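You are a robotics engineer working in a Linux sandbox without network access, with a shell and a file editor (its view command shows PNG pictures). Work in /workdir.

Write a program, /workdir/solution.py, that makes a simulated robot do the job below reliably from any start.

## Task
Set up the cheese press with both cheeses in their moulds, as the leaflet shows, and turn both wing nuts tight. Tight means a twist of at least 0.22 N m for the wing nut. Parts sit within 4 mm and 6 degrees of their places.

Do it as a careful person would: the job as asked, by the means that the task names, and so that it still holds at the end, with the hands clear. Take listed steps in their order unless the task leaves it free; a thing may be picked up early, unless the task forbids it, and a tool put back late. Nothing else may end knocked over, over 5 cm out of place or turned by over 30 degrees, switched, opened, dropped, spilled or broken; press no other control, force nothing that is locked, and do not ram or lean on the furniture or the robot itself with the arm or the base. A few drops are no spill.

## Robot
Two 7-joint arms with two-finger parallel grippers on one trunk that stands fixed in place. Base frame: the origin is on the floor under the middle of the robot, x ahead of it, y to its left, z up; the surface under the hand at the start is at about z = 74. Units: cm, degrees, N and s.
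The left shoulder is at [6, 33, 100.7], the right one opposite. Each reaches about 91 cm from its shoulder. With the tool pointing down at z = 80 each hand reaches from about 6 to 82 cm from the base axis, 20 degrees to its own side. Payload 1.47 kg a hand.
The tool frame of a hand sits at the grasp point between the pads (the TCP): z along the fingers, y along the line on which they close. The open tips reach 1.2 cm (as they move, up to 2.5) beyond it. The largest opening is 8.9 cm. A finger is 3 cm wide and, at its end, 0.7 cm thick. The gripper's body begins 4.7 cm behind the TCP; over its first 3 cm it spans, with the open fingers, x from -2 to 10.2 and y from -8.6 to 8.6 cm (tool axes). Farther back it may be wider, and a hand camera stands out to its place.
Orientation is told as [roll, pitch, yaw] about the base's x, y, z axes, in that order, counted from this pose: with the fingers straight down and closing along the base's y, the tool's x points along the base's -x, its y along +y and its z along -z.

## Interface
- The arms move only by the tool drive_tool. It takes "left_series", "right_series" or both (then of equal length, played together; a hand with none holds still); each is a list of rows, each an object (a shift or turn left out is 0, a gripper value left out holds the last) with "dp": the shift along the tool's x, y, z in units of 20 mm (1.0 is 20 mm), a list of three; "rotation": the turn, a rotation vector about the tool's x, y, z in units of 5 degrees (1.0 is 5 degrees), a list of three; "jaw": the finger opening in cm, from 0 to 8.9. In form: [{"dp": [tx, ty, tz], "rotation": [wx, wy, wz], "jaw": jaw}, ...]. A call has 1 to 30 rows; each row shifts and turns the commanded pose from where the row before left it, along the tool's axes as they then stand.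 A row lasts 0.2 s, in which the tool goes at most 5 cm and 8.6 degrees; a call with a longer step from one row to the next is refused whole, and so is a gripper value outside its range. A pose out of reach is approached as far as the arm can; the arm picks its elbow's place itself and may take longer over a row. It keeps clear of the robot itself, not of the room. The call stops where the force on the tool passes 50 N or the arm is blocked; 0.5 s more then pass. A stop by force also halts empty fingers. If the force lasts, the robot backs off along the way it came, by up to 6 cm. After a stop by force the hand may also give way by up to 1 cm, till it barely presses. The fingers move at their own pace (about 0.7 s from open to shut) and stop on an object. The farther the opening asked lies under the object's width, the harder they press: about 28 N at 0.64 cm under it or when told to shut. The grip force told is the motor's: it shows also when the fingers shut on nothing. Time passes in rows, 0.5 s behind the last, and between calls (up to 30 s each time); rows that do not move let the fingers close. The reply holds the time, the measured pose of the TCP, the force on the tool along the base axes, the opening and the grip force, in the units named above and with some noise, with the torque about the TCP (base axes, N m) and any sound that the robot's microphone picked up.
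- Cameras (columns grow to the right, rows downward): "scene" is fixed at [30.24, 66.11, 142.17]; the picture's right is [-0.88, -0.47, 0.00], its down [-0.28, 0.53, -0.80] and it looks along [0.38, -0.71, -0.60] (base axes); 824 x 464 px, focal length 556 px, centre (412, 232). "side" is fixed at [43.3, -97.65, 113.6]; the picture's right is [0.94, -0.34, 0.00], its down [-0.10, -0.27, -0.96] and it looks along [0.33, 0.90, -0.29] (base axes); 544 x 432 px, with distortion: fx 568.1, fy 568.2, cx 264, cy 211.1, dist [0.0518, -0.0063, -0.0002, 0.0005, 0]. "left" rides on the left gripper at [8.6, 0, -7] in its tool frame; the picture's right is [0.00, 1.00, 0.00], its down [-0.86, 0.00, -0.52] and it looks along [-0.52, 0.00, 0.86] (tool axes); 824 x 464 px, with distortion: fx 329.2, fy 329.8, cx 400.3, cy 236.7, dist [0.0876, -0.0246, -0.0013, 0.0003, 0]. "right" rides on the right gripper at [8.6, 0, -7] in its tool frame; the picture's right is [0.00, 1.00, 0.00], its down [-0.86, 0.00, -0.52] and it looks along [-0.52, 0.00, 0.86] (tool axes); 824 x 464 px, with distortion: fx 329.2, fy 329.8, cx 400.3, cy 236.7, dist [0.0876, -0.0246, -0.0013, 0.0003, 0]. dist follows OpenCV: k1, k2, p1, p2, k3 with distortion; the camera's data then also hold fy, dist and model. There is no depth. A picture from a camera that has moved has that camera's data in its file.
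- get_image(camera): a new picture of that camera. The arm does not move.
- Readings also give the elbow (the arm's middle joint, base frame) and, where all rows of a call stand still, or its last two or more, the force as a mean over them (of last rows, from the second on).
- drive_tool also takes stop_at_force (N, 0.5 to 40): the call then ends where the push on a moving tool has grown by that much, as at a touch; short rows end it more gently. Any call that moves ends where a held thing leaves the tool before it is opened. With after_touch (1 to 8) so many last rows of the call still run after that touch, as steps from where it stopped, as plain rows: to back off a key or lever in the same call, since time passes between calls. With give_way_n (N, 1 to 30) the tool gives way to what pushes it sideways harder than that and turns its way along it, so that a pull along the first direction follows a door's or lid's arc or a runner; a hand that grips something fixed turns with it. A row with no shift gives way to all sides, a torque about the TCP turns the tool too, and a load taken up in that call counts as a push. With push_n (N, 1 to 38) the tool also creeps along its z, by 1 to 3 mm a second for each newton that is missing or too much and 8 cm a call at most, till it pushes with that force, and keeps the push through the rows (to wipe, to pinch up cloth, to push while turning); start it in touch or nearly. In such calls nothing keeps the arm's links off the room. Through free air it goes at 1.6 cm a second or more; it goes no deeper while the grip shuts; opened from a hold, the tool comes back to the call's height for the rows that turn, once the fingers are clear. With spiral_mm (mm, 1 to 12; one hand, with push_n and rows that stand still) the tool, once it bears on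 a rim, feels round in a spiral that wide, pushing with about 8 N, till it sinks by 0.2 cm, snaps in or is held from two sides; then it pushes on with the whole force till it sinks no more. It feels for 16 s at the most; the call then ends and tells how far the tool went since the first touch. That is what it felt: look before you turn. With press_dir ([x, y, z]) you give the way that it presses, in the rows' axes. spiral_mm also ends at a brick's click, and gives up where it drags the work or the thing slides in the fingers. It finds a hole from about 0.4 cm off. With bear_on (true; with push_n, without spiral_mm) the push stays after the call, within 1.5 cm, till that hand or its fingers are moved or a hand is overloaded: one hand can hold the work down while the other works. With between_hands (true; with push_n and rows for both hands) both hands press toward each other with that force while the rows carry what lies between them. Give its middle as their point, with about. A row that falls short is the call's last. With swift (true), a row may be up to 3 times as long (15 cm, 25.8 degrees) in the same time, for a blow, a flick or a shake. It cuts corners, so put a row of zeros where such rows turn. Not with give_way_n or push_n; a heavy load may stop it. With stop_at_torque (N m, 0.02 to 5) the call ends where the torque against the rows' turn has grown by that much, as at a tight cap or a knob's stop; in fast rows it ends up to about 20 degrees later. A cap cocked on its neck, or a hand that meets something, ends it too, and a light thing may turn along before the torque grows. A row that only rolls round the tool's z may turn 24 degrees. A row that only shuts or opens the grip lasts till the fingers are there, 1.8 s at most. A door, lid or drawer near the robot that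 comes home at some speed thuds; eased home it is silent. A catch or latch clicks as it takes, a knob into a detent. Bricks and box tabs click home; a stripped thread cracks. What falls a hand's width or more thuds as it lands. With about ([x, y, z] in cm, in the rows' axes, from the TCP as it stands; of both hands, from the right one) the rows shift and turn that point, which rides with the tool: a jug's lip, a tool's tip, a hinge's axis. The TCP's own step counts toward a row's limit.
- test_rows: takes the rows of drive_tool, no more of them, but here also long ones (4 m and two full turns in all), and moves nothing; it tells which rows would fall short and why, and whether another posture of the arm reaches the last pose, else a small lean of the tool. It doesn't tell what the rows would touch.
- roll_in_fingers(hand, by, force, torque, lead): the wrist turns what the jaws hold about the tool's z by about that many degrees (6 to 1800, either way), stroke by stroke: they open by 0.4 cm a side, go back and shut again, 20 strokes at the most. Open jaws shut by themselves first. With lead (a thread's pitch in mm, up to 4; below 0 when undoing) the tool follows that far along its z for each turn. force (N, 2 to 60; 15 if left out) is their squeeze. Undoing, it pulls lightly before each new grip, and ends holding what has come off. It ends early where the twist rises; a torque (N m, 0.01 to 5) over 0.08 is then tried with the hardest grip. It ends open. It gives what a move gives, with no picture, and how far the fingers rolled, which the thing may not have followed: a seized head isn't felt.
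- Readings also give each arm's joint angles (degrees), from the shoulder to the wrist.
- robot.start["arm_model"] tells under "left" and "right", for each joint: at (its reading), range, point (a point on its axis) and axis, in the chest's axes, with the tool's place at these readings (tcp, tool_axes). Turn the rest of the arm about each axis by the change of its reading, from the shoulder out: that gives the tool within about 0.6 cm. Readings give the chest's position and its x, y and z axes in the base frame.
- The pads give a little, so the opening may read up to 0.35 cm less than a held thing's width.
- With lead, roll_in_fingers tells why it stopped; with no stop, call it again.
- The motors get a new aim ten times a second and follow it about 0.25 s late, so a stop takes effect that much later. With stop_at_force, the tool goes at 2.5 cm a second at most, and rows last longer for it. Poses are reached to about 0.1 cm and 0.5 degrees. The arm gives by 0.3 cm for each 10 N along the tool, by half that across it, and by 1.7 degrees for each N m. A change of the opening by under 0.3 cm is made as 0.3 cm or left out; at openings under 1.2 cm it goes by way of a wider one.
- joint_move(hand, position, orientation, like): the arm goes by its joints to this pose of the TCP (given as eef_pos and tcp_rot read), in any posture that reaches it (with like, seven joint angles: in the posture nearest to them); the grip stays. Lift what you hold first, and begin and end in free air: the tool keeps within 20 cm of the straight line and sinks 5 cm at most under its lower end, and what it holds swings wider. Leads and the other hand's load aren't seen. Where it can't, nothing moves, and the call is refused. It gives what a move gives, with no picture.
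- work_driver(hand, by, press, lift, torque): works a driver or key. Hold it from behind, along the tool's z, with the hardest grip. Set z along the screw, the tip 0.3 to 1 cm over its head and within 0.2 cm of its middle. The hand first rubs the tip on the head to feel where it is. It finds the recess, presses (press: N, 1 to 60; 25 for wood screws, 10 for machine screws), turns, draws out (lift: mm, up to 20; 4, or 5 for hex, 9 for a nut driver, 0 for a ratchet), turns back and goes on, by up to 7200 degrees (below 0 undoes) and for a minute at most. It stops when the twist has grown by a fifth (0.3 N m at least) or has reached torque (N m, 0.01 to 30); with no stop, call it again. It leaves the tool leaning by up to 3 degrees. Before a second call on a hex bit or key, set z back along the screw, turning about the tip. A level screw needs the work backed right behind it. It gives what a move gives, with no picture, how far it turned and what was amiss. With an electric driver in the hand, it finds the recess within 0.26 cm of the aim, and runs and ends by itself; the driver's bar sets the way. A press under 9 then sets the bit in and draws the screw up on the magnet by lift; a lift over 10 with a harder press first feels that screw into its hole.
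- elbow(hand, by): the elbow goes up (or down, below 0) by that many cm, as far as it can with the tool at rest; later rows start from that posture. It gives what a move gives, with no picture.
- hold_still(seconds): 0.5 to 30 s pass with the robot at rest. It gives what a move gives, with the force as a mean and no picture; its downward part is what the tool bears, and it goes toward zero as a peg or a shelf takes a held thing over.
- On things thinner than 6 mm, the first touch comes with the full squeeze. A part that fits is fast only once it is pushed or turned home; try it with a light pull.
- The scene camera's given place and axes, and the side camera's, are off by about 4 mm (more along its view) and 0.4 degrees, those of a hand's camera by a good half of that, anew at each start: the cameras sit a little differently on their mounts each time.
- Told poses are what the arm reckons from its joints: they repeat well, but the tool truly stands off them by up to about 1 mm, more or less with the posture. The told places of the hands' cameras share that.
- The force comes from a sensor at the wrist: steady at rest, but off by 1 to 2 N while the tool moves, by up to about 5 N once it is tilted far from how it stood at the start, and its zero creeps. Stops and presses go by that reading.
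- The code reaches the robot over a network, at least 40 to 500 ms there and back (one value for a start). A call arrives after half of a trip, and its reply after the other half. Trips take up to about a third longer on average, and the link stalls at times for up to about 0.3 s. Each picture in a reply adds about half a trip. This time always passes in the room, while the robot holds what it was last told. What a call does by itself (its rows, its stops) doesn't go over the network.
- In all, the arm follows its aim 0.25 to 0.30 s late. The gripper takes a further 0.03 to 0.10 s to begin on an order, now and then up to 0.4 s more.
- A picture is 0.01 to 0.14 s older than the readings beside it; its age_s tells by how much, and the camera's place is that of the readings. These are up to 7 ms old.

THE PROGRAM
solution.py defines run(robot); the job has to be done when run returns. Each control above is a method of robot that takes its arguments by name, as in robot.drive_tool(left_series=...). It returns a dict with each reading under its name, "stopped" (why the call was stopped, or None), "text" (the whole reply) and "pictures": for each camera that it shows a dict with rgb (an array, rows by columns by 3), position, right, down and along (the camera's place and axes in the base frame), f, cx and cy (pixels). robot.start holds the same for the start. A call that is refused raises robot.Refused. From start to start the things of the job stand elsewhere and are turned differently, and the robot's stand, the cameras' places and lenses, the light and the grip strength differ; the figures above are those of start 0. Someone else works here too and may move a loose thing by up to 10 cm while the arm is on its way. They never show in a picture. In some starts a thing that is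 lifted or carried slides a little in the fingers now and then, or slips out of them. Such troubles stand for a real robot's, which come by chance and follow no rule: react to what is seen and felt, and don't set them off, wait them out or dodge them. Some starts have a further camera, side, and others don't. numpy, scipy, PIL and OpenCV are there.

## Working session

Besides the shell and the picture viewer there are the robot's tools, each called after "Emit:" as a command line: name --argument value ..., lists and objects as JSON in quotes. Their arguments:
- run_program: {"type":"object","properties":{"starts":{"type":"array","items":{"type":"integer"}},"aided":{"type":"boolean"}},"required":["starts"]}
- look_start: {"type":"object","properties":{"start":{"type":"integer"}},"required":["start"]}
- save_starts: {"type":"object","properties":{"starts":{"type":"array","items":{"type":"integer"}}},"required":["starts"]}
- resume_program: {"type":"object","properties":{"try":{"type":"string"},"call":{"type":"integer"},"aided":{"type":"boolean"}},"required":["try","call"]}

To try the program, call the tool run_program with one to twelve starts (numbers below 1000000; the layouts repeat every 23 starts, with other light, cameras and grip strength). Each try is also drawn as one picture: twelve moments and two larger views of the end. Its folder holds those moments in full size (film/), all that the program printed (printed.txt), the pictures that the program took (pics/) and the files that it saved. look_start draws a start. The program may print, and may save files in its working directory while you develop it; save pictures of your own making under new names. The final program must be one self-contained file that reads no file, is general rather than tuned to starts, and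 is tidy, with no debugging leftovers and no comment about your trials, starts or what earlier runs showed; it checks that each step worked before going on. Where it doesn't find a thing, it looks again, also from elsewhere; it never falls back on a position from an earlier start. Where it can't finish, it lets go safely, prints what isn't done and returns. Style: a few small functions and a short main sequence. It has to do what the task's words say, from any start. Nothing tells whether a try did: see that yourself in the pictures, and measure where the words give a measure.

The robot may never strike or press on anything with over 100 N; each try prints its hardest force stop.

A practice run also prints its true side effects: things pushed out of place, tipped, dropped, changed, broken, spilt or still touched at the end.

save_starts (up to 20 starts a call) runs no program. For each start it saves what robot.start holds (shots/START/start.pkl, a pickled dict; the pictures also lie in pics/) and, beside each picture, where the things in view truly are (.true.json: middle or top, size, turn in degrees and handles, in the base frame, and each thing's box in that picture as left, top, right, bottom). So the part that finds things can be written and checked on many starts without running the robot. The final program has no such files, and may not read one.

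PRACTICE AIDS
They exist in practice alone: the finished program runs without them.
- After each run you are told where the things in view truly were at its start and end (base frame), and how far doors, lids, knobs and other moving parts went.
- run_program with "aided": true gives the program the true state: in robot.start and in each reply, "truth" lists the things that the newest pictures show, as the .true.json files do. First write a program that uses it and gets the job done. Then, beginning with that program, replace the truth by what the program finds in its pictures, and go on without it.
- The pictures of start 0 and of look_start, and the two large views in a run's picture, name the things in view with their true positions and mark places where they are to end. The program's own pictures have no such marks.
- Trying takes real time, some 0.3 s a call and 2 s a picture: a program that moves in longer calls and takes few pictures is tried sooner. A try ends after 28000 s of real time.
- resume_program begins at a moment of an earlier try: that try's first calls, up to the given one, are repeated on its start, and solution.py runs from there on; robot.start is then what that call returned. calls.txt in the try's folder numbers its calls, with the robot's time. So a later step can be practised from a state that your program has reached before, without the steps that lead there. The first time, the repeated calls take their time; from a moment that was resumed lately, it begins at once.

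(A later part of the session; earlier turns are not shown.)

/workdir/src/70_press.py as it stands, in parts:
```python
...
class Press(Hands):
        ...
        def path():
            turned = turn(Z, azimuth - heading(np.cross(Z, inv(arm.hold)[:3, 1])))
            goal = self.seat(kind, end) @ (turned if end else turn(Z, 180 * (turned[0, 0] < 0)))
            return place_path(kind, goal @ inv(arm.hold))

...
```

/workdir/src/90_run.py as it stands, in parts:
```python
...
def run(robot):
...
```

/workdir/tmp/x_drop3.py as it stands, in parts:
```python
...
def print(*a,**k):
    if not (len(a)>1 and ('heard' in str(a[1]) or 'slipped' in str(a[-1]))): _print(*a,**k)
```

View /workdir/runs/037_start2001/film.png

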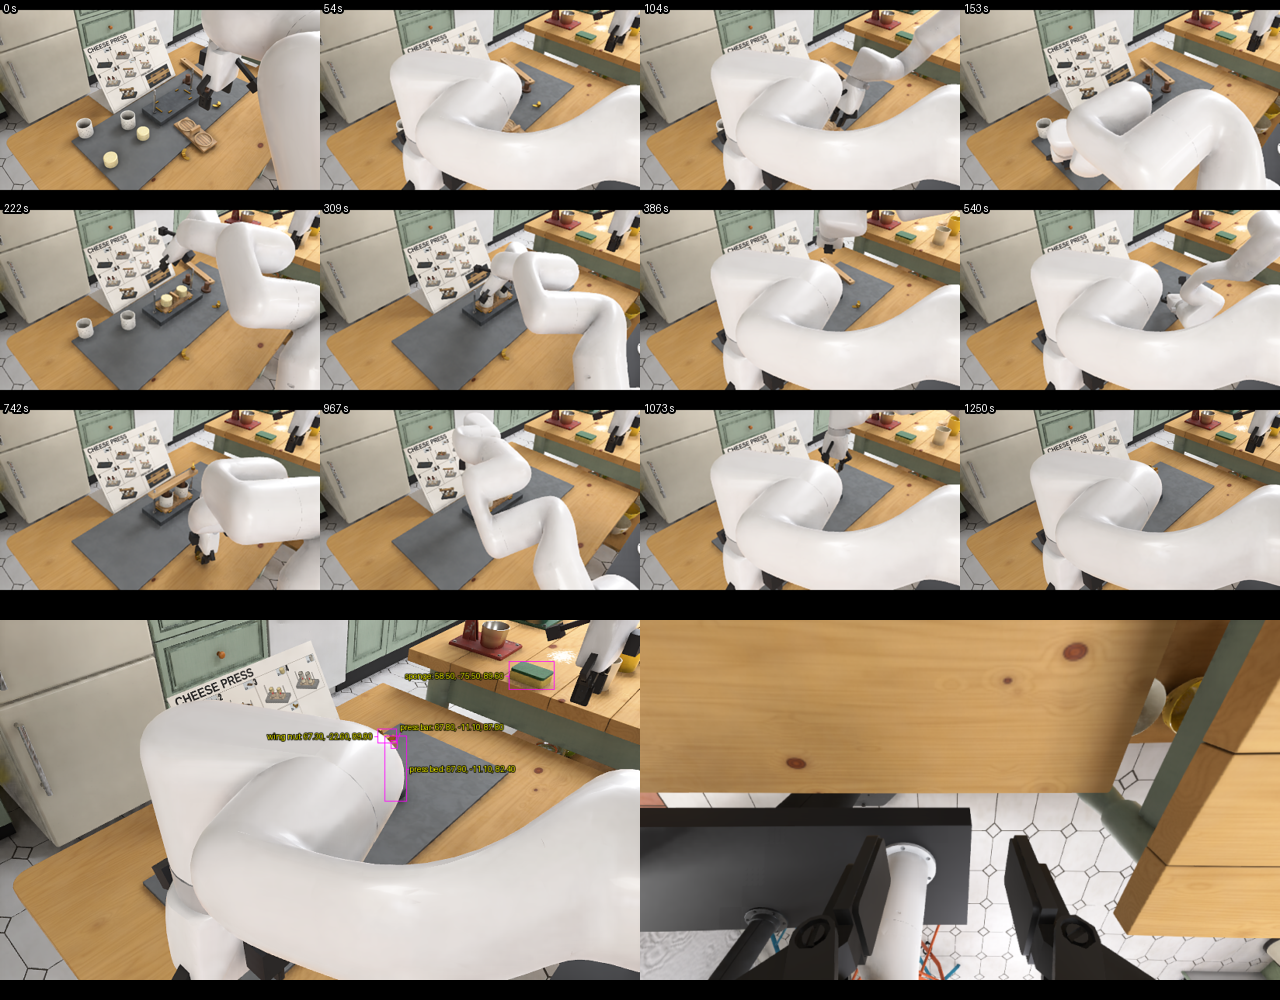

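```bash
cd /workdir && cat tmp/m.py; ls runs/037_start2000/pics | head -8; ls runs/037_start2000/pics | tail -6; cat runs/037_start2000/pics/$(ls runs/037_start2000/pics | grep json | tail -1) | head -c 900; echo; python3 - <<'E'
import glob,json,re,numpy as np
for d in sorted(glob.glob('runs/037_start20*')):
    L=[l.split() for l in open(d+'/calls.txt') if l.strip() and l.split()[0].isdigit()]
    s=''.join({'drive_tool':'d','joint_move':'J','get_image':'I'}.get(l[3],'?') for l in L)
    imgs=[i for i,c in enumerate(s) if c=='I']
    groups=[(m.start()+1,m.group().count('I'),L[m.start()][1]) for m in re.finditer(r'I(?:J{1,4}d{0,2}I){2,}',s)]
    print(d[-4:],len(imgs),'pictures; runs of pictures without a grip between (call, n, t):',groups)
E
```

```text
#!/usr/bin/env python3
# m.py out cols scale [rot] files...
import sys,cv2,numpy as np
out=sys.argv[1]; cols=int(sys.argv[2]); sc=float(sys.argv[3]); fs=sys.argv[4:]
rot=False
if fs[0]=='rot': rot=True; fs=fs[1:]
ims=[]
for f in fs:
    crop=None
    if ':' in f:
        f,c=f.split(':'); crop=list(map(int,c.split(',')))
    im=cv2.imread(f)
    if crop: im=im[crop[1]:crop[3],crop[0]:crop[2]]
    if rot: im=im[::-1,::-1]
    im=cv2.resize(im,None,fx=sc,fy=sc,interpolation=cv2.INTER_CUBIC if sc>1 else cv2.INTER_AREA)
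    cv2.putText(im,f.split('/')[-1][:-4],(4,16),0,0.5,(0,0,255),1); ims.append(im)
h=max(i.shape[0] for i in ims); w=max(i.shape[1] for i in ims)
ims=[cv2.copyMakeBorder(i,0,h-i.shape[0],0,w-i.shape[1],0) for i in ims]
while len(ims)%cols: ims.append(ims[0]*0)
cv2.imwrite(out,np.vstack([np.hstack(ims[k:k+cols]) for k in range(0,len(ims),cols)]))
000_left.json
000_left.png
000_right.json
000_right.png
000_scene.json
000_scene.png
000_side.json
000_side.png
419_right.json
419_right.png
489_left.json
489_left.png
517_right.json
517_right.png
{"position": [62.7, -7.65, 101.92], "right": [0.9892, 0.1468, 0.0022], "down": [0.1245, -0.8468, 0.5171], "along": [0.0778, -0.5112, -0.8559], "f": 329.2, "cx": 400.3, "cy": 236.7, "fy": 329.8, "dist": [0.0876, -0.0246, -0.0013, 0.0003, 0], "model": "radial", "age_s": 0.037}
2000 49 pictures; runs of pictures without a grip between (call, n, t): [(3, 12, '8.2')]
2001 61 pictures; runs of pictures without a grip between (call, n, t): [(3, 12, '7.4'), (169, 3, '386.1'), (349, 3, '801.0')]
2002 57 pictures; runs of pictures without a grip between (call, n, t): [(3, 12, '7.3'), (85, 3, '243.0')]
2003 55 pictures; runs of pictures without a grip between (call, n, t): [(3, 12, '7.3'), (105, 3, '273.8')]
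2004 60 pictures; runs of pictures without a grip between (call, n, t): [(3, 12, '8.1'), (219, 3, '525.4'), (245, 3, '573.5')]
2005 49 pictures; runs of pictures without a grip between (call, n, t): [(3, 12, '7.1')]
2006 52 pictures; runs of pictures without a grip between (call, n, t): [(3, 12, '7.8'), (184, 3, '447.4')]
2007 52 pictures; runs of pictures without a grip between (call, n, t): [(3, 12, '7.1'), (160, 3, '378.0')]
2008 49 pictures; runs of pictures without a grip between (call, n, t): [(3, 12, '7.9')]
2009 48 pictures; runs of pictures without a grip between (call, n, t): [(3, 12, '7.7')]
```

```bash
cd /workdir && python3 - <<'E'
import numpy as np
E={2000:((64.0,-4.5,-90),[(64.1,-4.5)],[(64.1,.3),(64.2,.3),(64.2,-9.3),(64.1,-9.3),(64.2,-9.2),(64.2,.4)],[(64.1,-4.5)],[(64,7.1),(64,-16.1)]),
2001:((67.9,-11.1,87),[(67.9,-11.1)],[(67.7,-16),(68.1,-6.4),(67.7,-16.1),(68.2,-6.4),(67.7,-16),(68.2,-6.3)],[(67.8,-11.1)],[(68.5,.5),(67.3,-22.6)]),
2002:((64,.5,-90),[(64.1,.5)],[(64.2,-4.4),(64.2,5.3),(64.2,-4.3),(64.1,5.2),(64.2,-4.3),(64.2,5.2)],[(64.1,.5)],[(64,12.1),(64,-11.1)]),
2003:((68.2,-3.8,-90),[(68.2,-3.7)],[(68.3,1.1),(68.3,-8.5),(68.4,-8.4),(68.3,-8.5),(68.4,1.1),(68.2,1.0)],[(68.2,-3.8)],[(68.2,7.8),(68.2,-15.4)]),
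2004:((62.1,-10.4,-92),[(62.1,-10.5)],[(62,-15.3),(62.2,-5.8),(62,-15.3),(62.2,-5.8),(62,-15.4),(62.2,-5.7)],[(62.2,-10.4)],[(62.5,1.2),(61.8,-22)]),
2005:((62.7,-9.8,-89),[(62.8,-9.7)],[(62.9,-14.5),(63,-14.6),(62.8,-14.5),(62.8,-4.9),(62.7,-4.9),(62.8,-4.9)],[(62.8,-9.8)],[(62.5,1.8),(63,-21.4)]),
2006:((69,.5,-90),[(69,.6)],[(69.1,-4.3),(69.1,5.4),(69.2,-4.2),(69.1,5.5),(69.2,-4.2),(69.1,5.5)],[(69,.5)],[(69,12.1),(69,-11.1)]),
2007:((69,5.5,-90),[(69.1,5.6)],[(69.1,.8),(69.2,.8),(69.1,.9),(69.1,10.5),(69.2,10.6),(69.2,10.5)],[(69.1,5.5)],[(69,17.1),(69,-6.1)]),
2008:((64,.5,-90),[(64,.5)],[(64.1,-4.3),(64.2,5.3),(64.1,-4.4),(64.2,5.3),(64.1,-4.4),(64.2,5.3)],[(64,.5)],[(64,12.1),(64,-11.1)]),
2009:((63.1,4,-91),[(63.1,3.9)],[(63.3,8.8),(63.1,-.9),(63,-.8),(63.1,-.9),(63.3,8.8),(63.3,8.8)],[(63.2,4.1)],[(63.3,15.6),(62.9,-7.6)])}
for k,((x,y,a),*g) in E.items():
    u=np.array([np.cos(np.radians(a)),np.sin(np.radians(a))]); c=np.array([x,y])
    print(k,[round(10*max(min(np.linalg.norm(np.array(p)-c-s*o*u) for s in(-1,1)) for p in ps),1) for ps,o in zip(g,(0,4.8,0,11.6))],'mm (board, round parts, bar, nuts)')
E
```

```text
2000 [np.float64(1.0), np.float64(2.2), np.float64(1.0), np.float64(0.0)] mm (board, round parts, bar, nuts)
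2001 [np.float64(0.0), np.float64(2.1), np.float64(1.0), np.float64(0.8)] mm (board, round parts, bar, nuts)
2002 [np.float64(1.0), np.float64(2.2), np.float64(1.0), np.float64(0.0)] mm (board, round parts, bar, nuts)
2003 [np.float64(1.0), np.float64(2.8), np.float64(0.0), np.float64(0.0)] mm (board, round parts, bar, nuts)
2004 [np.float64(1.0), np.float64(2.1), np.float64(1.0), np.float64(1.1)] mm (board, round parts, bar, nuts)
2005 [np.float64(1.4), np.float64(2.2), np.float64(1.0), np.float64(1.0)] mm (board, round parts, bar, nuts)
2006 [np.float64(1.0), np.float64(2.2), np.float64(0.0), np.float64(0.0)] mm (board, round parts, bar, nuts)
2007 [np.float64(1.4), np.float64(3.6), np.float64(1.0), np.float64(0.0)] mm (board, round parts, bar, nuts)
2008 [np.float64(0.0), np.float64(2.0), np.float64(0.0), np.float64(0.0)] mm (board, round parts, bar, nuts)
2009 [np.float64(1.0), np.float64(1.3), np.float64(1.4), np.float64(0.0)] mm (board, round parts, bar, nuts)
```

```bash
cd /workdir && python3 - <<'E'
import glob,json,re,os,subprocess
ev={'2001':[169,349],'2002':[85],'2003':[105],'2004':[219,245],'2006':[184],'2007':[160]}
files=[]
for k,cs in ev.items():
    d='runs/037_start'+k
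    L=[l.split() for l in open(d+'/calls.txt') if l.strip() and l.split()[0].isdigit()]
    img=[int(l[0]) for l in L if l[3]=='get_image']
    pics=sorted([p for p in glob.glob(d+'/pics/*.png') if not os.path.basename(p).startswith('000')],key=lambda p:int(os.path.basename(p).split('_')[0]))
    print(k,len(img),len(pics),[os.path.basename(p)[:-4] for p in pics])
    print('   ',img)
    for c in cs:
        i=img.index(c); print('   ',c,[(l[0],l[1],l[3][:5]) for l in L[img[i-1]-1:c]])
E
```

```text
2001 61 61 ['004_left', '006_left', '009_left', '011_left', '015_right', '017_right', '020_right', '022_right', '025_right', '027_right', '031_left', '034_left', '043_right', '053_right', '060_right', '069_left', '080_left', '087_left', '094_left', '104_left', '110_left', '117_left', '127_left', '135_left', '142_left', '152_left', '160_left', '168_right', '177_right', '183_right', '190_right', '201_right', '203_right', '205_right', '211_right', '220_right', '227_right', '234_right', '244_right', '251_right', '258_right', '264_right', '283_right', '292_right', '312_right', '321_right', '338_right', '355_right', '362_left', '382_left', '394_left', '396_left', '398_left', '403_left', '410_left', '430_left', '438_left', '453_left', '513_right', '581_left', '593_right']
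    [3, 5, 7, 9, 12, 14, 16, 18, 20, 22, 25, 27, 33, 41, 47, 54, 63, 69, 75, 83, 89, 95, 103, 110, 116, 125, 132, 139, 147, 153, 159, 169, 171, 173, 178, 186, 193, 199, 208, 215, 221, 227, 245, 253, 272, 280, 296, 312, 319, 338, 349, 351, 353, 358, 364, 383, 391, 405, 463, 528, 540]
    169 [('159', '368.0', 'get_i'), ('160', '369.2', 'drive'), ('161', '371.6', 'drive'), ('162', '372.9', 'drive'), ('163', '374.5', 'drive'), ('164', '379.2', 'drive'), ('165', '380.1', 'drive'), ('166', '381.2', 'drive'), ('167', '383.0', 'drive'), ('168', '386.0', 'joint'), ('169', '386.1', 'get_i')]
    349 [('338', '780.9', 'get_i'), ('339', '782.5', 'drive'), ('340', '784.9', 'drive'), ('341', '785.9', 'drive'), ('342', '787.5', 'drive'), ('343', '792.4', 'drive'), ('344', '794.1', 'drive'), ('345', '794.9', 'drive'), ('346', '796.0', 'drive'), ('347', '797.8', 'drive'), ('348', '801.0', 'joint'), ('349', '801.0', 'get_i')]
2002 57 57 ['004_left', '006_left', '009_left', '011_left', '015_right', '017_right', '020_right', '022_right', '025_right', '027_right', '031_left', '034_left', '043_right', '053_right', '060_right', '069_left', '080_left', '089_left', '106_left', '108_left', '111_left', '118_right', '128_right', '135_right', '143_left', '152_left', '158_left', '165_left', '174_left', '182_left', '188_left', '197_left', '205_left', '212_right', '221_right', '228_right', '234_right', '243_right', '249_right', '255_right', '265_right', '273_right', '280_left', '297_left', '304_left', '324_left', '331_right', '350_right', '359_right', '376_left', '383_left', '402_left', '410_left', '425_left', '485_right', '555_left', '591_right']
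    [3, 5, 7, 9, 12, 14, 16, 18, 20, 22, 25, 27, 33, 41, 47, 54, 63, 70, 85, 87, 89, 95, 104, 110, 117, 125, 131, 137, 145, 152, 158, 166, 173, 180, 188, 194, 200, 208, 214, 220, 229, 236, 243, 259, 265, 284, 291, 309, 317, 334, 340, 358, 366, 380, 438, 505, 540]
    85 [('70', '194.4', 'get_i'), ('71', '196.6', 'drive'), ('72', '198.1', 'drive'), ('73', '200.8', 'drive'), ('74', '218.1', 'drive'), ('75', '219.5', 'drive'), ('76', '221.4', 'drive'), ('77', '223.8', 'drive'), ('78', '226.7', 'drive'), ('79', '228.4', 'drive'), ('80', '233.9', 'drive'), ('81', '235.0', 'drive'), ('82', '236.7', 'drive'), ('83', '239.0', 'drive'), ('84', '242.8', 'joint'), ('85', '243.0', 'get_i')]
2003 55 55 ['004_left', '006_left', '009_left', '011_left', '015_right', '018_right', '020_right', '023_right', '026_right', '028_right', '033_left', '036_left', '044_right', '054_right', '061_right', '070_left', '080_left', '087_left', '094_left', '104_left', '111_left', '118_left', '130_left', '132_left', '135_left', '141_left', '151_left', '160_left', '169_left', '176_left', '184_left', '192_left', '200_right', '209_right', '215_right', '222_right', '230_right', '238_right', '245_right', '255_right', '261_right', '267_right', '274_right', '294_right', '303_right', '319_right', '325_right', '344_right', '351_left', '370_left', '379_left', '394_left', '455_right', '525_left', '567_right']
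    [3, 5, 7, 9, 12, 14, 16, 18, 20, 22, 25, 27, 33, 41, 47, 54, 62, 68, 74, 82, 88, 94, 105, 107, 109, 114, 123, 131, 139, 145, 153, 160, 167, 175, 181, 187, 195, 202, 208, 217, 223, 229, 235, 254, 262, 277, 283, 301, 308, 326, 334, 349, 407, 474, 515]
    105 [('94', '250.7', 'get_i'), ('95', '252.2', 'drive'), ('96', '255.4', 'drive'), ('97', '257.2', 'drive'), ('98', '259.4', 'drive'), ('99', '264.1', 'drive'), ('100', '265.9', 'drive'), ('101', '267.0', 'drive'), ('102', '268.2', 'drive'), ('103', '270.6', 'drive'), ('104', '273.4', 'joint'), ('105', '273.8', 'get_i')]
2004 60 60 ['004_left', '006_left', '009_left', '011_left', '015_right', '017_right', '020_right', '022_right', '025_right', '028_right', '032_left', '034_left', '042_right', '053_right', '062_right', '071_left', '081_left', '087_left', '095_left', '104_left', '111_left', '118_left', '127_left', '135_left', '142_left', '152_left', '160_left', '168_right', '176_right', '183_right', '190_right', '198_right', '205_right', '211_right', '222_right', '228_right', '234_right', '241_right', '255_right', '257_right', '259_right', '264_right', '271_right', '282_right', '285_right', '287_right', '292_right', '298_right', '319_right', '325_right', '344_right', '353_right', '370_right', '376_right', '396_left', '405_left', '419_left', '480_right', '554_left', '578_right']
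    [3, 5, 7, 9, 12, 14, 16, 18, 20, 22, 25, 27, 33, 41, 48, 55, 63, 69, 75, 83, 89, 95, 103, 110, 116, 125, 132, 139, 147, 153, 159, 167, 173, 179, 188, 194, 200, 206, 219, 221, 223, 228, 234, 245, 247, 249, 254, 260, 279, 285, 303, 311, 327, 333, 352, 360, 374, 432, 504, 527]
    219 [('206', '500.6', 'get_i'), ('207', '502.2', 'drive'), ('208', '504.6', 'drive'), ('209', '506.5', 'drive'), ('210', '507.5', 'drive'), ('211', '509.1', 'drive'), ('212', '510.8', 'drive'), ('213', '513.6', 'drive'), ('214', '516.7', 'drive'), ('215', '517.5', 'drive'), ('216', '518.6', 'drive'), ('217', '520.9', 'drive'), ('218', '525.2', 'joint'), ('219', '525.4', 'get_i')]
    245 [('234', '556.7', 'get_i'), ('235', '558.3', 'drive'), ('236', '560.8', 'drive'), ('237', '562.7', 'drive'), ('238', '563.8', 'drive'), ('239', '565.6', 'drive'), ('240', '567.1', 'drive'), ('241', '568.0', 'drive'), ('242', '569.0', 'drive'), ('243', '571.5', 'drive'), ('244', '573.4', 'joint'), ('245', '573.5', 'get_i')]
2006 52 52 ['004_left', '006_left', '009_left', '011_left', '015_right', '017_right', '020_right', '022_right', '025_right', '027_right', '032_left', '034_left', '041_left', '052_left', '059_left', '067_left', '077_left', '084_left', '091_left', '101_left', '107_left', '114_left', '124_left', '132_left', '139_left', '148_left', '156_left', '164_right', '173_right', '180_right', '186_right', '195_right', '202_right', '208_right', '218_right', '220_right', '222_right', '227_right', '238_right', '244_right', '251_right', '257_right', '277_right', '286_right', '303_left', '309_left', '329_left', '337_left', '352_left', '413_right', '483_left', '535_right']
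    [3, 5, 7, 9, 12, 14, 16, 18, 20, 22, 25, 27, 32, 40, 46, 52, 60, 66, 72, 80, 86, 92, 100, 107, 113, 121, 128, 135, 143, 149, 155, 163, 169, 175, 184, 186, 188, 193, 202, 208, 214, 220, 239, 247, 263, 269, 287, 295, 309, 367, 434, 484]
    184 [('175', '434.8', 'get_i'), ('176', '436.1', 'drive'), ('177', '438.3', 'drive'), ('178', '439.4', 'drive'), ('179', '441.1', 'drive'), ('180', '442.1', 'drive'), ('181', '443.2', 'drive'), ('182', '445.8', 'drive'), ('183', '447.2', 'joint'), ('184', '447.4', 'get_i')]
2007 52 52 ['004_left', '006_left', '008_left', '011_left', '014_right', '017_right', '019_right', '022_right', '025_right', '027_right', '031_left', '034_left', '042_right', '053_right', '060_right', '069_left', '079_left', '086_left', '093_left', '103_left', '110_left', '117_left', '126_left', '134_left', '141_left', '150_left', '158_left', '166_right', '175_right', '181_right', '188_right', '191_right', '193_right', '196_right', '202_right', '210_right', '217_right', '223_right', '233_right', '240_right', '247_left', '253_left', '275_right', '284_right', '299_right', '307_left', '326_left', '334_left', '349_left', '410_right', '485_left', '508_right']
    [3, 5, 7, 9, 12, 14, 16, 18, 20, 22, 25, 27, 33, 41, 47, 54, 62, 68, 74, 82, 88, 94, 102, 109, 115, 123, 130, 137, 145, 151, 157, 160, 162, 164, 169, 177, 183, 189, 198, 204, 211, 217, 237, 245, 260, 267, 285, 293, 307, 365, 437, 459]
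    160 [('157', '372.9', 'get_i'), ('158', '375.3', 'drive'), ('159', '378.0', 'joint'), ('160', '378.0', 'get_i')]
```

```bash
cd /workdir && P=runs/037_start && python3 tmp/m.py tmp/ev37.png 4 0.48 rot \
${P}2001/pics/{190,201,203,211}_right.png ${P}2001/pics/{382,394,396,403}_left.png \
${P}2002/pics/{089,106,108}_left.png ${P}2002/pics/118_right.png ${P}2003/pics/{118,130,132,141}_left.png \
${P}2004/pics/{241,255,257,264}_right.png ${P}2004/pics/{271,282,285,292}_right.png \
${P}2006/pics/{208,218,220,227}_right.png ${P}2007/pics/{188,191,193,202}_right.png
python3 - <<'E'
import glob,os,subprocess
fs=[]
for d in sorted(glob.glob('/workdir/runs/037_start20*')):
    pics=sorted([p for p in glob.glob(d+'/pics/*.png')],key=lambda p:int(os.path.basename(p).split('_')[0]))
    fs+=pics[-2:]
subprocess.run(['python3','/workdir/tmp/m.py','/workdir/tmp/end37.png','4','0.48','rot']+fs)
E
```

```text
(no output)
```

View /workdir/tmp/ev37.png

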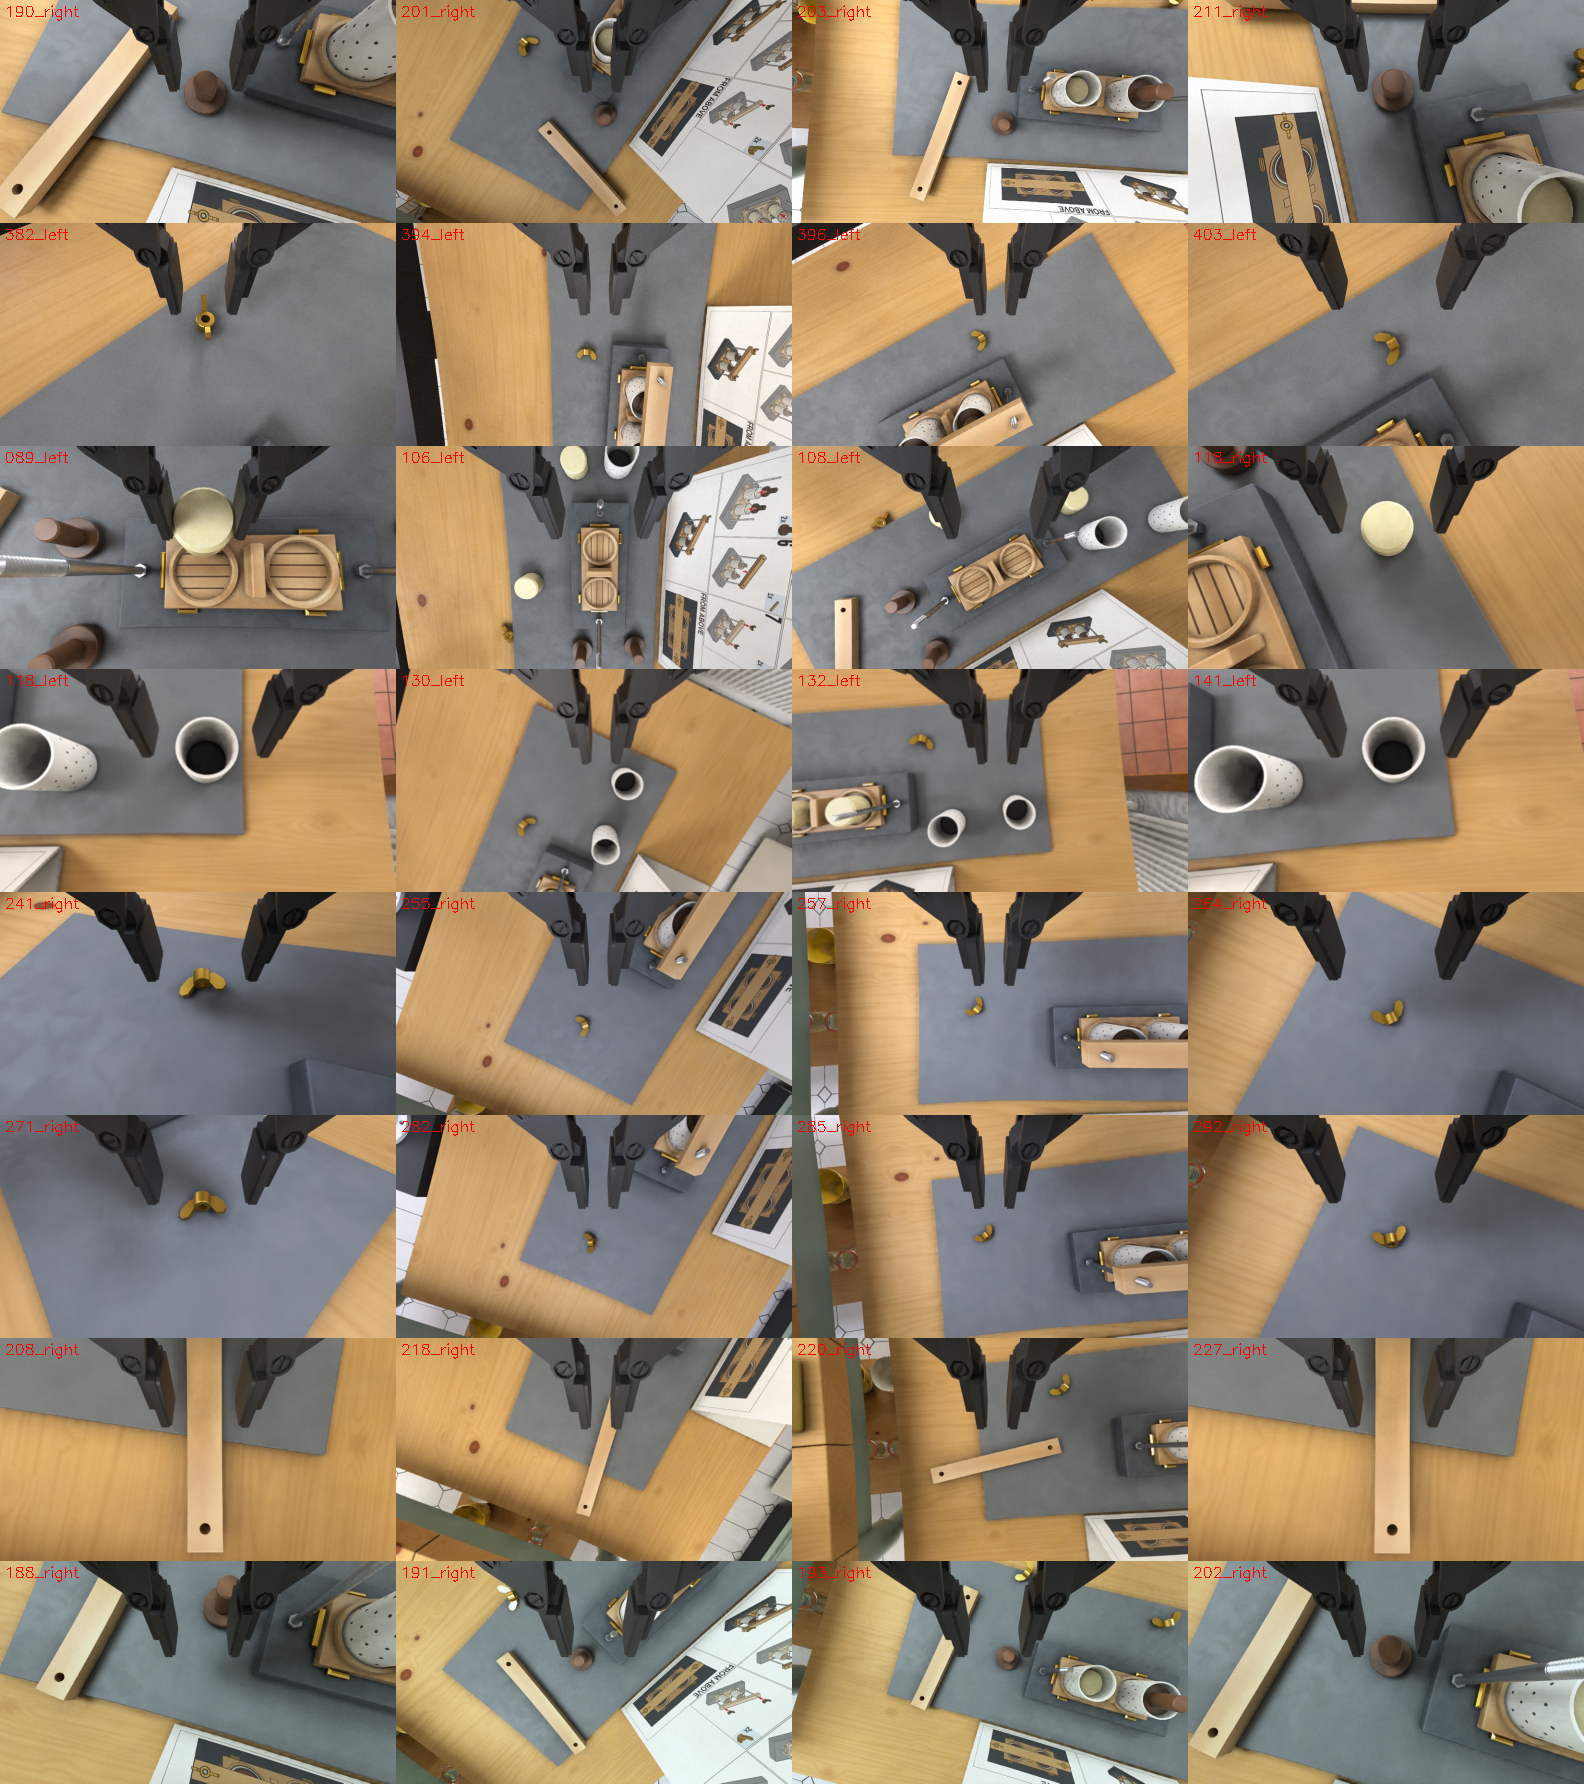

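View /workdir/tmp/end37.png

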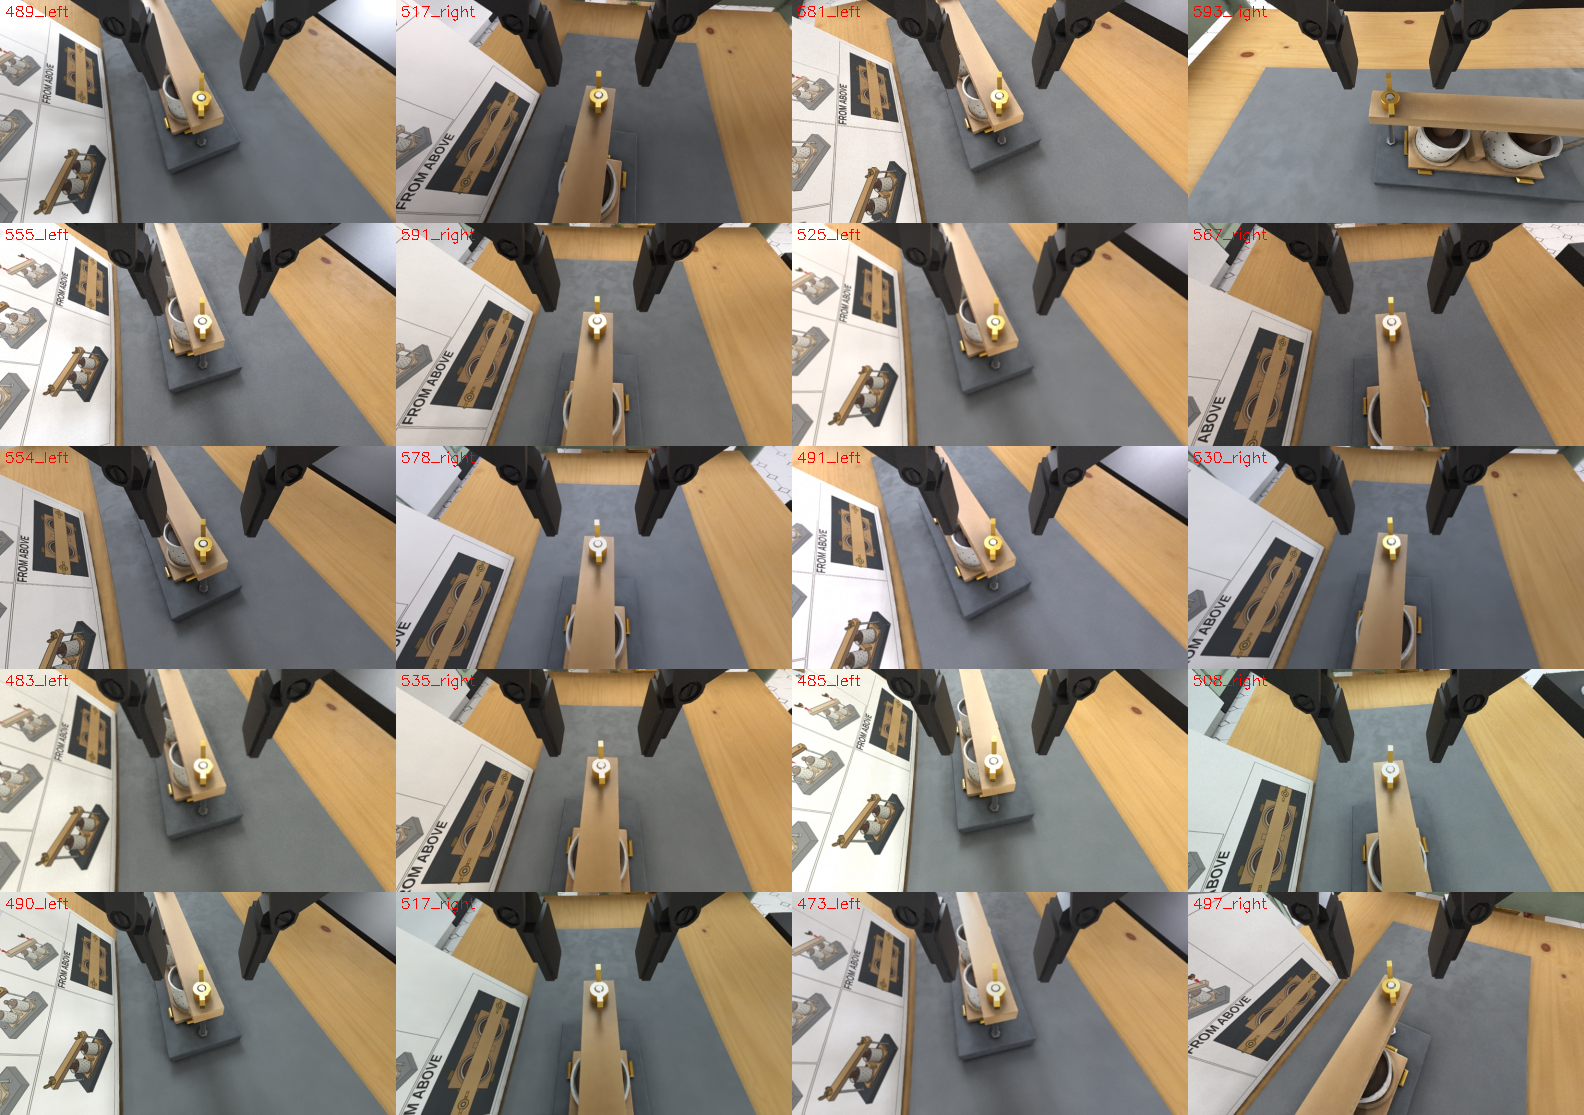

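```bash
cd /workdir && md5sum solution.py && sed -n 54,76p runs/037_start2002/calls.txt | tr '\n' ';'; echo; P=runs/037_start; python3 tmp/m.py tmp/c2002.png 3 1.5 rot ${P}2002/pics/{080,089}_left.png:230,130,590,464 ${P}2002/pics/128_right.png:230,130,590,464 ${P}2002/pics/152_left.png:230,130,590,464 ${P}2008/pics/$(ls ${P}2008/pics | grep -v '^000' | grep png | sed -n 17p):230,130,590,464 ${P}2002/pics/069_left.png:230,130,590,464; for f in 080_left 089_left 128_right 152_left; do cut -c1-170 runs/037_start2002/pics/$f.json; echo; done; cat dev/sim.py
```

```text
e051c346cf30dce187f00c2befdb4d76  solution.py
54 147.5 s get_image;55 148.8 s drive_tool;56 151.3 s drive_tool;57 153.0 s drive_tool;58 154.7 s drive_tool;59 157.8 s drive_tool;60 164.4 s drive_tool;61 165.8 s drive_tool;62 167.4 s drive_tool;63 167.6 s get_image;64 169.7 s drive_tool;65 171.2 s drive_tool;66 173.8 s drive_tool;67 191.1 s drive_tool;68 192.6 s drive_tool;69 194.3 s drive_tool;70 194.4 s get_image;71 196.6 s drive_tool;72 198.1 s drive_tool;73 200.8 s drive_tool;74 218.1 s drive_tool;75 219.5 s drive_tool;76 221.4 s drive_tool;
{"position": [64.46, -4.24, 95.02], "right": [0.001, -1.0, 0.0024], "down": [-0.9942, -0.0007, 0.1068], "along": [-0.1068, -0.0025, -0.9942], "f": 329.2, "cx": 400.3, "cy

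{"position": [64.42, -4.14, 94.97], "right": [0.0032, -1.0, 0.0043], "down": [-0.9941, -0.0027, 0.1084], "along": [-0.1084, -0.0046, -0.9941], "f": 329.2, "cx": 400.3, "c

{"position": [64.5, -4.08, 95.24], "right": [0.0048, -1.0, 0.0018], "down": [-0.9943, -0.0046, 0.1066], "along": [-0.1066, -0.0023, -0.9943], "f": 329.2, "cx": 400.3, "cy

{"position": [64.51, 5.33, 95.02], "right": [0.0024, -1.0, -0.0003], "down": [-0.9941, -0.0024, 0.1086], "along": [-0.1086, 0.0001, -0.9941], "f": 329.2, "cx": 400.3, "cy

exec(open('/workdir/dev/off.py').read())
import re
class FakeRobot: pass
def layouts():
    out={};N={'cheese mould':'mould','cheese press parts b':'slate','drain board':'drain board','follower':'follower','press bar':'bar','press bed':'bed','small round cheese':'cheese','wing nut':'wing nut'}
    for l in open('/workdir/tmp/lay.txt'):
        if not l.startswith(' '): k=int(l.split()[0]); out[k]=[]; continue
        m=re.match(r'\s+(.*?) \[(.*?)\] \[(.*?)\] (\S+) (\S+)',l)
        if not m or m[1] not in N: continue
        out[k].append((N[m[1]],np.array(eval(m[2])),float(m[4]),float(m[5])))
    out[15].append(('slate',np.array([65.5,-9.5,74.4]),-90,0)); out[19].append(('slate',np.array([64.4,5.3,74.4]),-91,0))
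    return out
LAY=layouts()
def world(k):
    r=FakeRobot(); r.start=pickle.load(open(f'/workdir/shots/{k}/start.pkl','rb')); p=Press(r)
    for kind,c,yaw,tilt in LAY[k]:
        if kind in('slate','bed'): yaw%=180
        if kind=='wing nut': pose=shift(c)@turn(Z,yaw)@turn(X,tilt)@shift(0,0,-1.2)
        elif kind=='slate': pose=shift(c[0],c[1],74)@turn(Z,yaw)
        else: pose=shift(c[0],c[1],74.9)@turn(Z,yaw)
        p.parts.append(Part(kind,pose,1))
    p.parts.append(Part('leaflet',p.one('slate').pose))
    return p
def restore(path):
    st=pickle.load(open(path,'rb')); r=FakeRobot(); r.start=dict(pickle.load(open('/workdir/shots/0/start.pkl','rb')),arm_model=st['model']); p=Press(r)
    p.parts=[Part(*x) for x in st['parts']]; p.seated={k:p.parts[i] for k,i in st['seated'].items()}
    for x,(m,g) in zip(p.arms,st['arms']): x.mount,x.grey=m,g
    return p
def rooms(p,points,without=()):
    out={'table':points[:,2].min()-TABLE}
    for part in p.parts:
        if part not in without:
            local=apply(inv(part.pose),points); r=min(s.distance(local) for s in part.shape.solids)
            if r<1.5: out[part.kind+'%.0f'%part.at[1]]=round(r,2)
    return out
import json
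def run_views(run,first=0):
    """views of a dev run, with calibrated mounts"""
    d=f'/workdir/runs/{run}/'; ck=sorted(glob.glob(d+'ck*.pkl')); st=pickle.load(open(ck[0],'rb'))
    arms={s:FakeArm(s) for s in('left','right')}
    for s,(m,g) in zip(arms,st['arms']): arms[s].mount,arms[s].grey=m,g
    recs=pickle.load(open(d+'views.pkl','rb'))
    files=sorted(f for f in glob.glob(d+'pics/*.png') if not os.path.basename(f).startswith('000_'))[-len(recs):]
    for r,f in zip(recs,files):
        if r['n']<first: continue
        j=json.load(open(f[:-3]+'json')); pic=dict(j,rgb=cv2.imread(f)[:,:,::-1].copy())
        v=arms[r['side']].view(dict(r,pic=pic,tag='')); v.n=r['n']; yield v
import os
def true_parts(v):
    out=[]
    for t in v.rec['truth']:
        kind=NAMES.get(t['name'])
        if kind and kind!='slate' and t['tilt']==0: out.append(Part(kind,shift(np.array(t['centre'])-Z*MID[kind]-Z*0.05*(kind=='bed')*-1)@turn(Z,t['yaw'])))
    return out
def view_at(run,n):
    d=f'/workdir/runs/{run}/'; recs=pickle.load(open(d+'views.pkl','rb')); cks=sorted(glob.glob(d+'ck*.pkl')); st=pickle.load(open(cks[0],'rb'))
    files=sorted((f for f in glob.glob(d+'pics/*.png') if not os.path.basename(f).startswith('000_')),key=lambda f:int(os.path.basename(f).split('_')[0]))[-len(recs):]
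    r,f=[(r,f) for r,f in zip(recs,files) if r['n']==n][0]; a=FakeArm(r['side']); a.mount,a.grey=st['arms'][r['side']=='right']
    v=a.view(dict(r,pic=dict(json.load(open(f[:-3]+'json')),rgb=cv2.imread(f)[:,:,::-1].copy()),tag='')); v.n=n
    return v,restore([c for c in cks if int(c[-8:-4])<n][-1])
CAM=shift(8.6,0,-7); CAM[:3,:3]=np.transpose([[0,1,0],unit(np.array([-.86,0,-.52])),unit(np.array([-.52,0,.86]))])
class Raw:
    """views of a run that kept no log: surveyed offline"""
    def __init__(s,run,fresh=False):
        s.d=f'/workdir/runs/{run}/pics/'; s.files={int(os.path.basename(f).split('_')[0]):f for f in glob.glob(s.d+'*.png') if not os.path.basename(f).startswith('000_')}
        s.arms={a:FakeArm(a) for a in('left','right')}; ns=sorted(s.files); s.ns=ns
        b=s.b=world(0); real=b.arms; b.seated={}; c=f'/workdir/tmp/raw_{run}.pkl'
        s.S=[s.view(n) for n in ns[:8]]
        if fresh or not os.path.exists(c):
            it=iter([[s.view(n)] for n in ns[8:12]]); b.arms=list(s.arms.values())
            b.overview=lambda a:list(s.S); b.view_over=lambda *a:next(it,[]); b.search=lambda p:print('SEARCH',p.kind,p.support)
            for a in b.arms: a.bearing=lambda p:0
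            b.survey(); pickle.dump(([(p.kind,p.pose,p.support) for p in b.parts],[(a.mount,a.grey) for a in b.arms]),open(c,'wb')); del b.search; b.arms=real
        P,A=pickle.load(open(c,'rb')); b.parts=[Part(*p) for p in P]
        for a,(m,g) in zip(s.arms.values(),A): a.mount,a.grey=m,g
    def view(s,n,gap=8.9):
        f=s.files[n]; j=json.load(open(f[:-3]+'json')); T=shift(j['position']); T[:3,:3]=np.transpose([j[k] for k in('right','down','along')])
        v=s.arms[f.split('_')[-1][:-4]].view(dict(pic=dict(j,rgb=cv2.imread(f)[:,:,::-1].copy()),tool=T@inv(CAM),gap=gap,tag='',truth=[])); v.n=n; return v
    def build(s,upto):
        b=s.b
        for kind,end in ORDER[:upto]:
            p=b.loose(kind)[0] if kind!='wing nut' else max(b.loose(kind),key=lambda q:q.at[1]*end)
            p.pose=b.seat(kind,end); b.seated[kind,end]=p
ORDER = [("drain board", 0), ("cheese", -1), ("cheese", 1), ("mould", -1), ("mould", 1), ("follower", 1), ("follower", -1), ("bar", 0), ("wing nut", -1), ("wing nut", 1)]
def sh(p): return '%s %s y%.0f t%.0f s%.2f'%(p.kind,p.middle,heading(p.pose[:3,0]),p.tilt,p.support)
```

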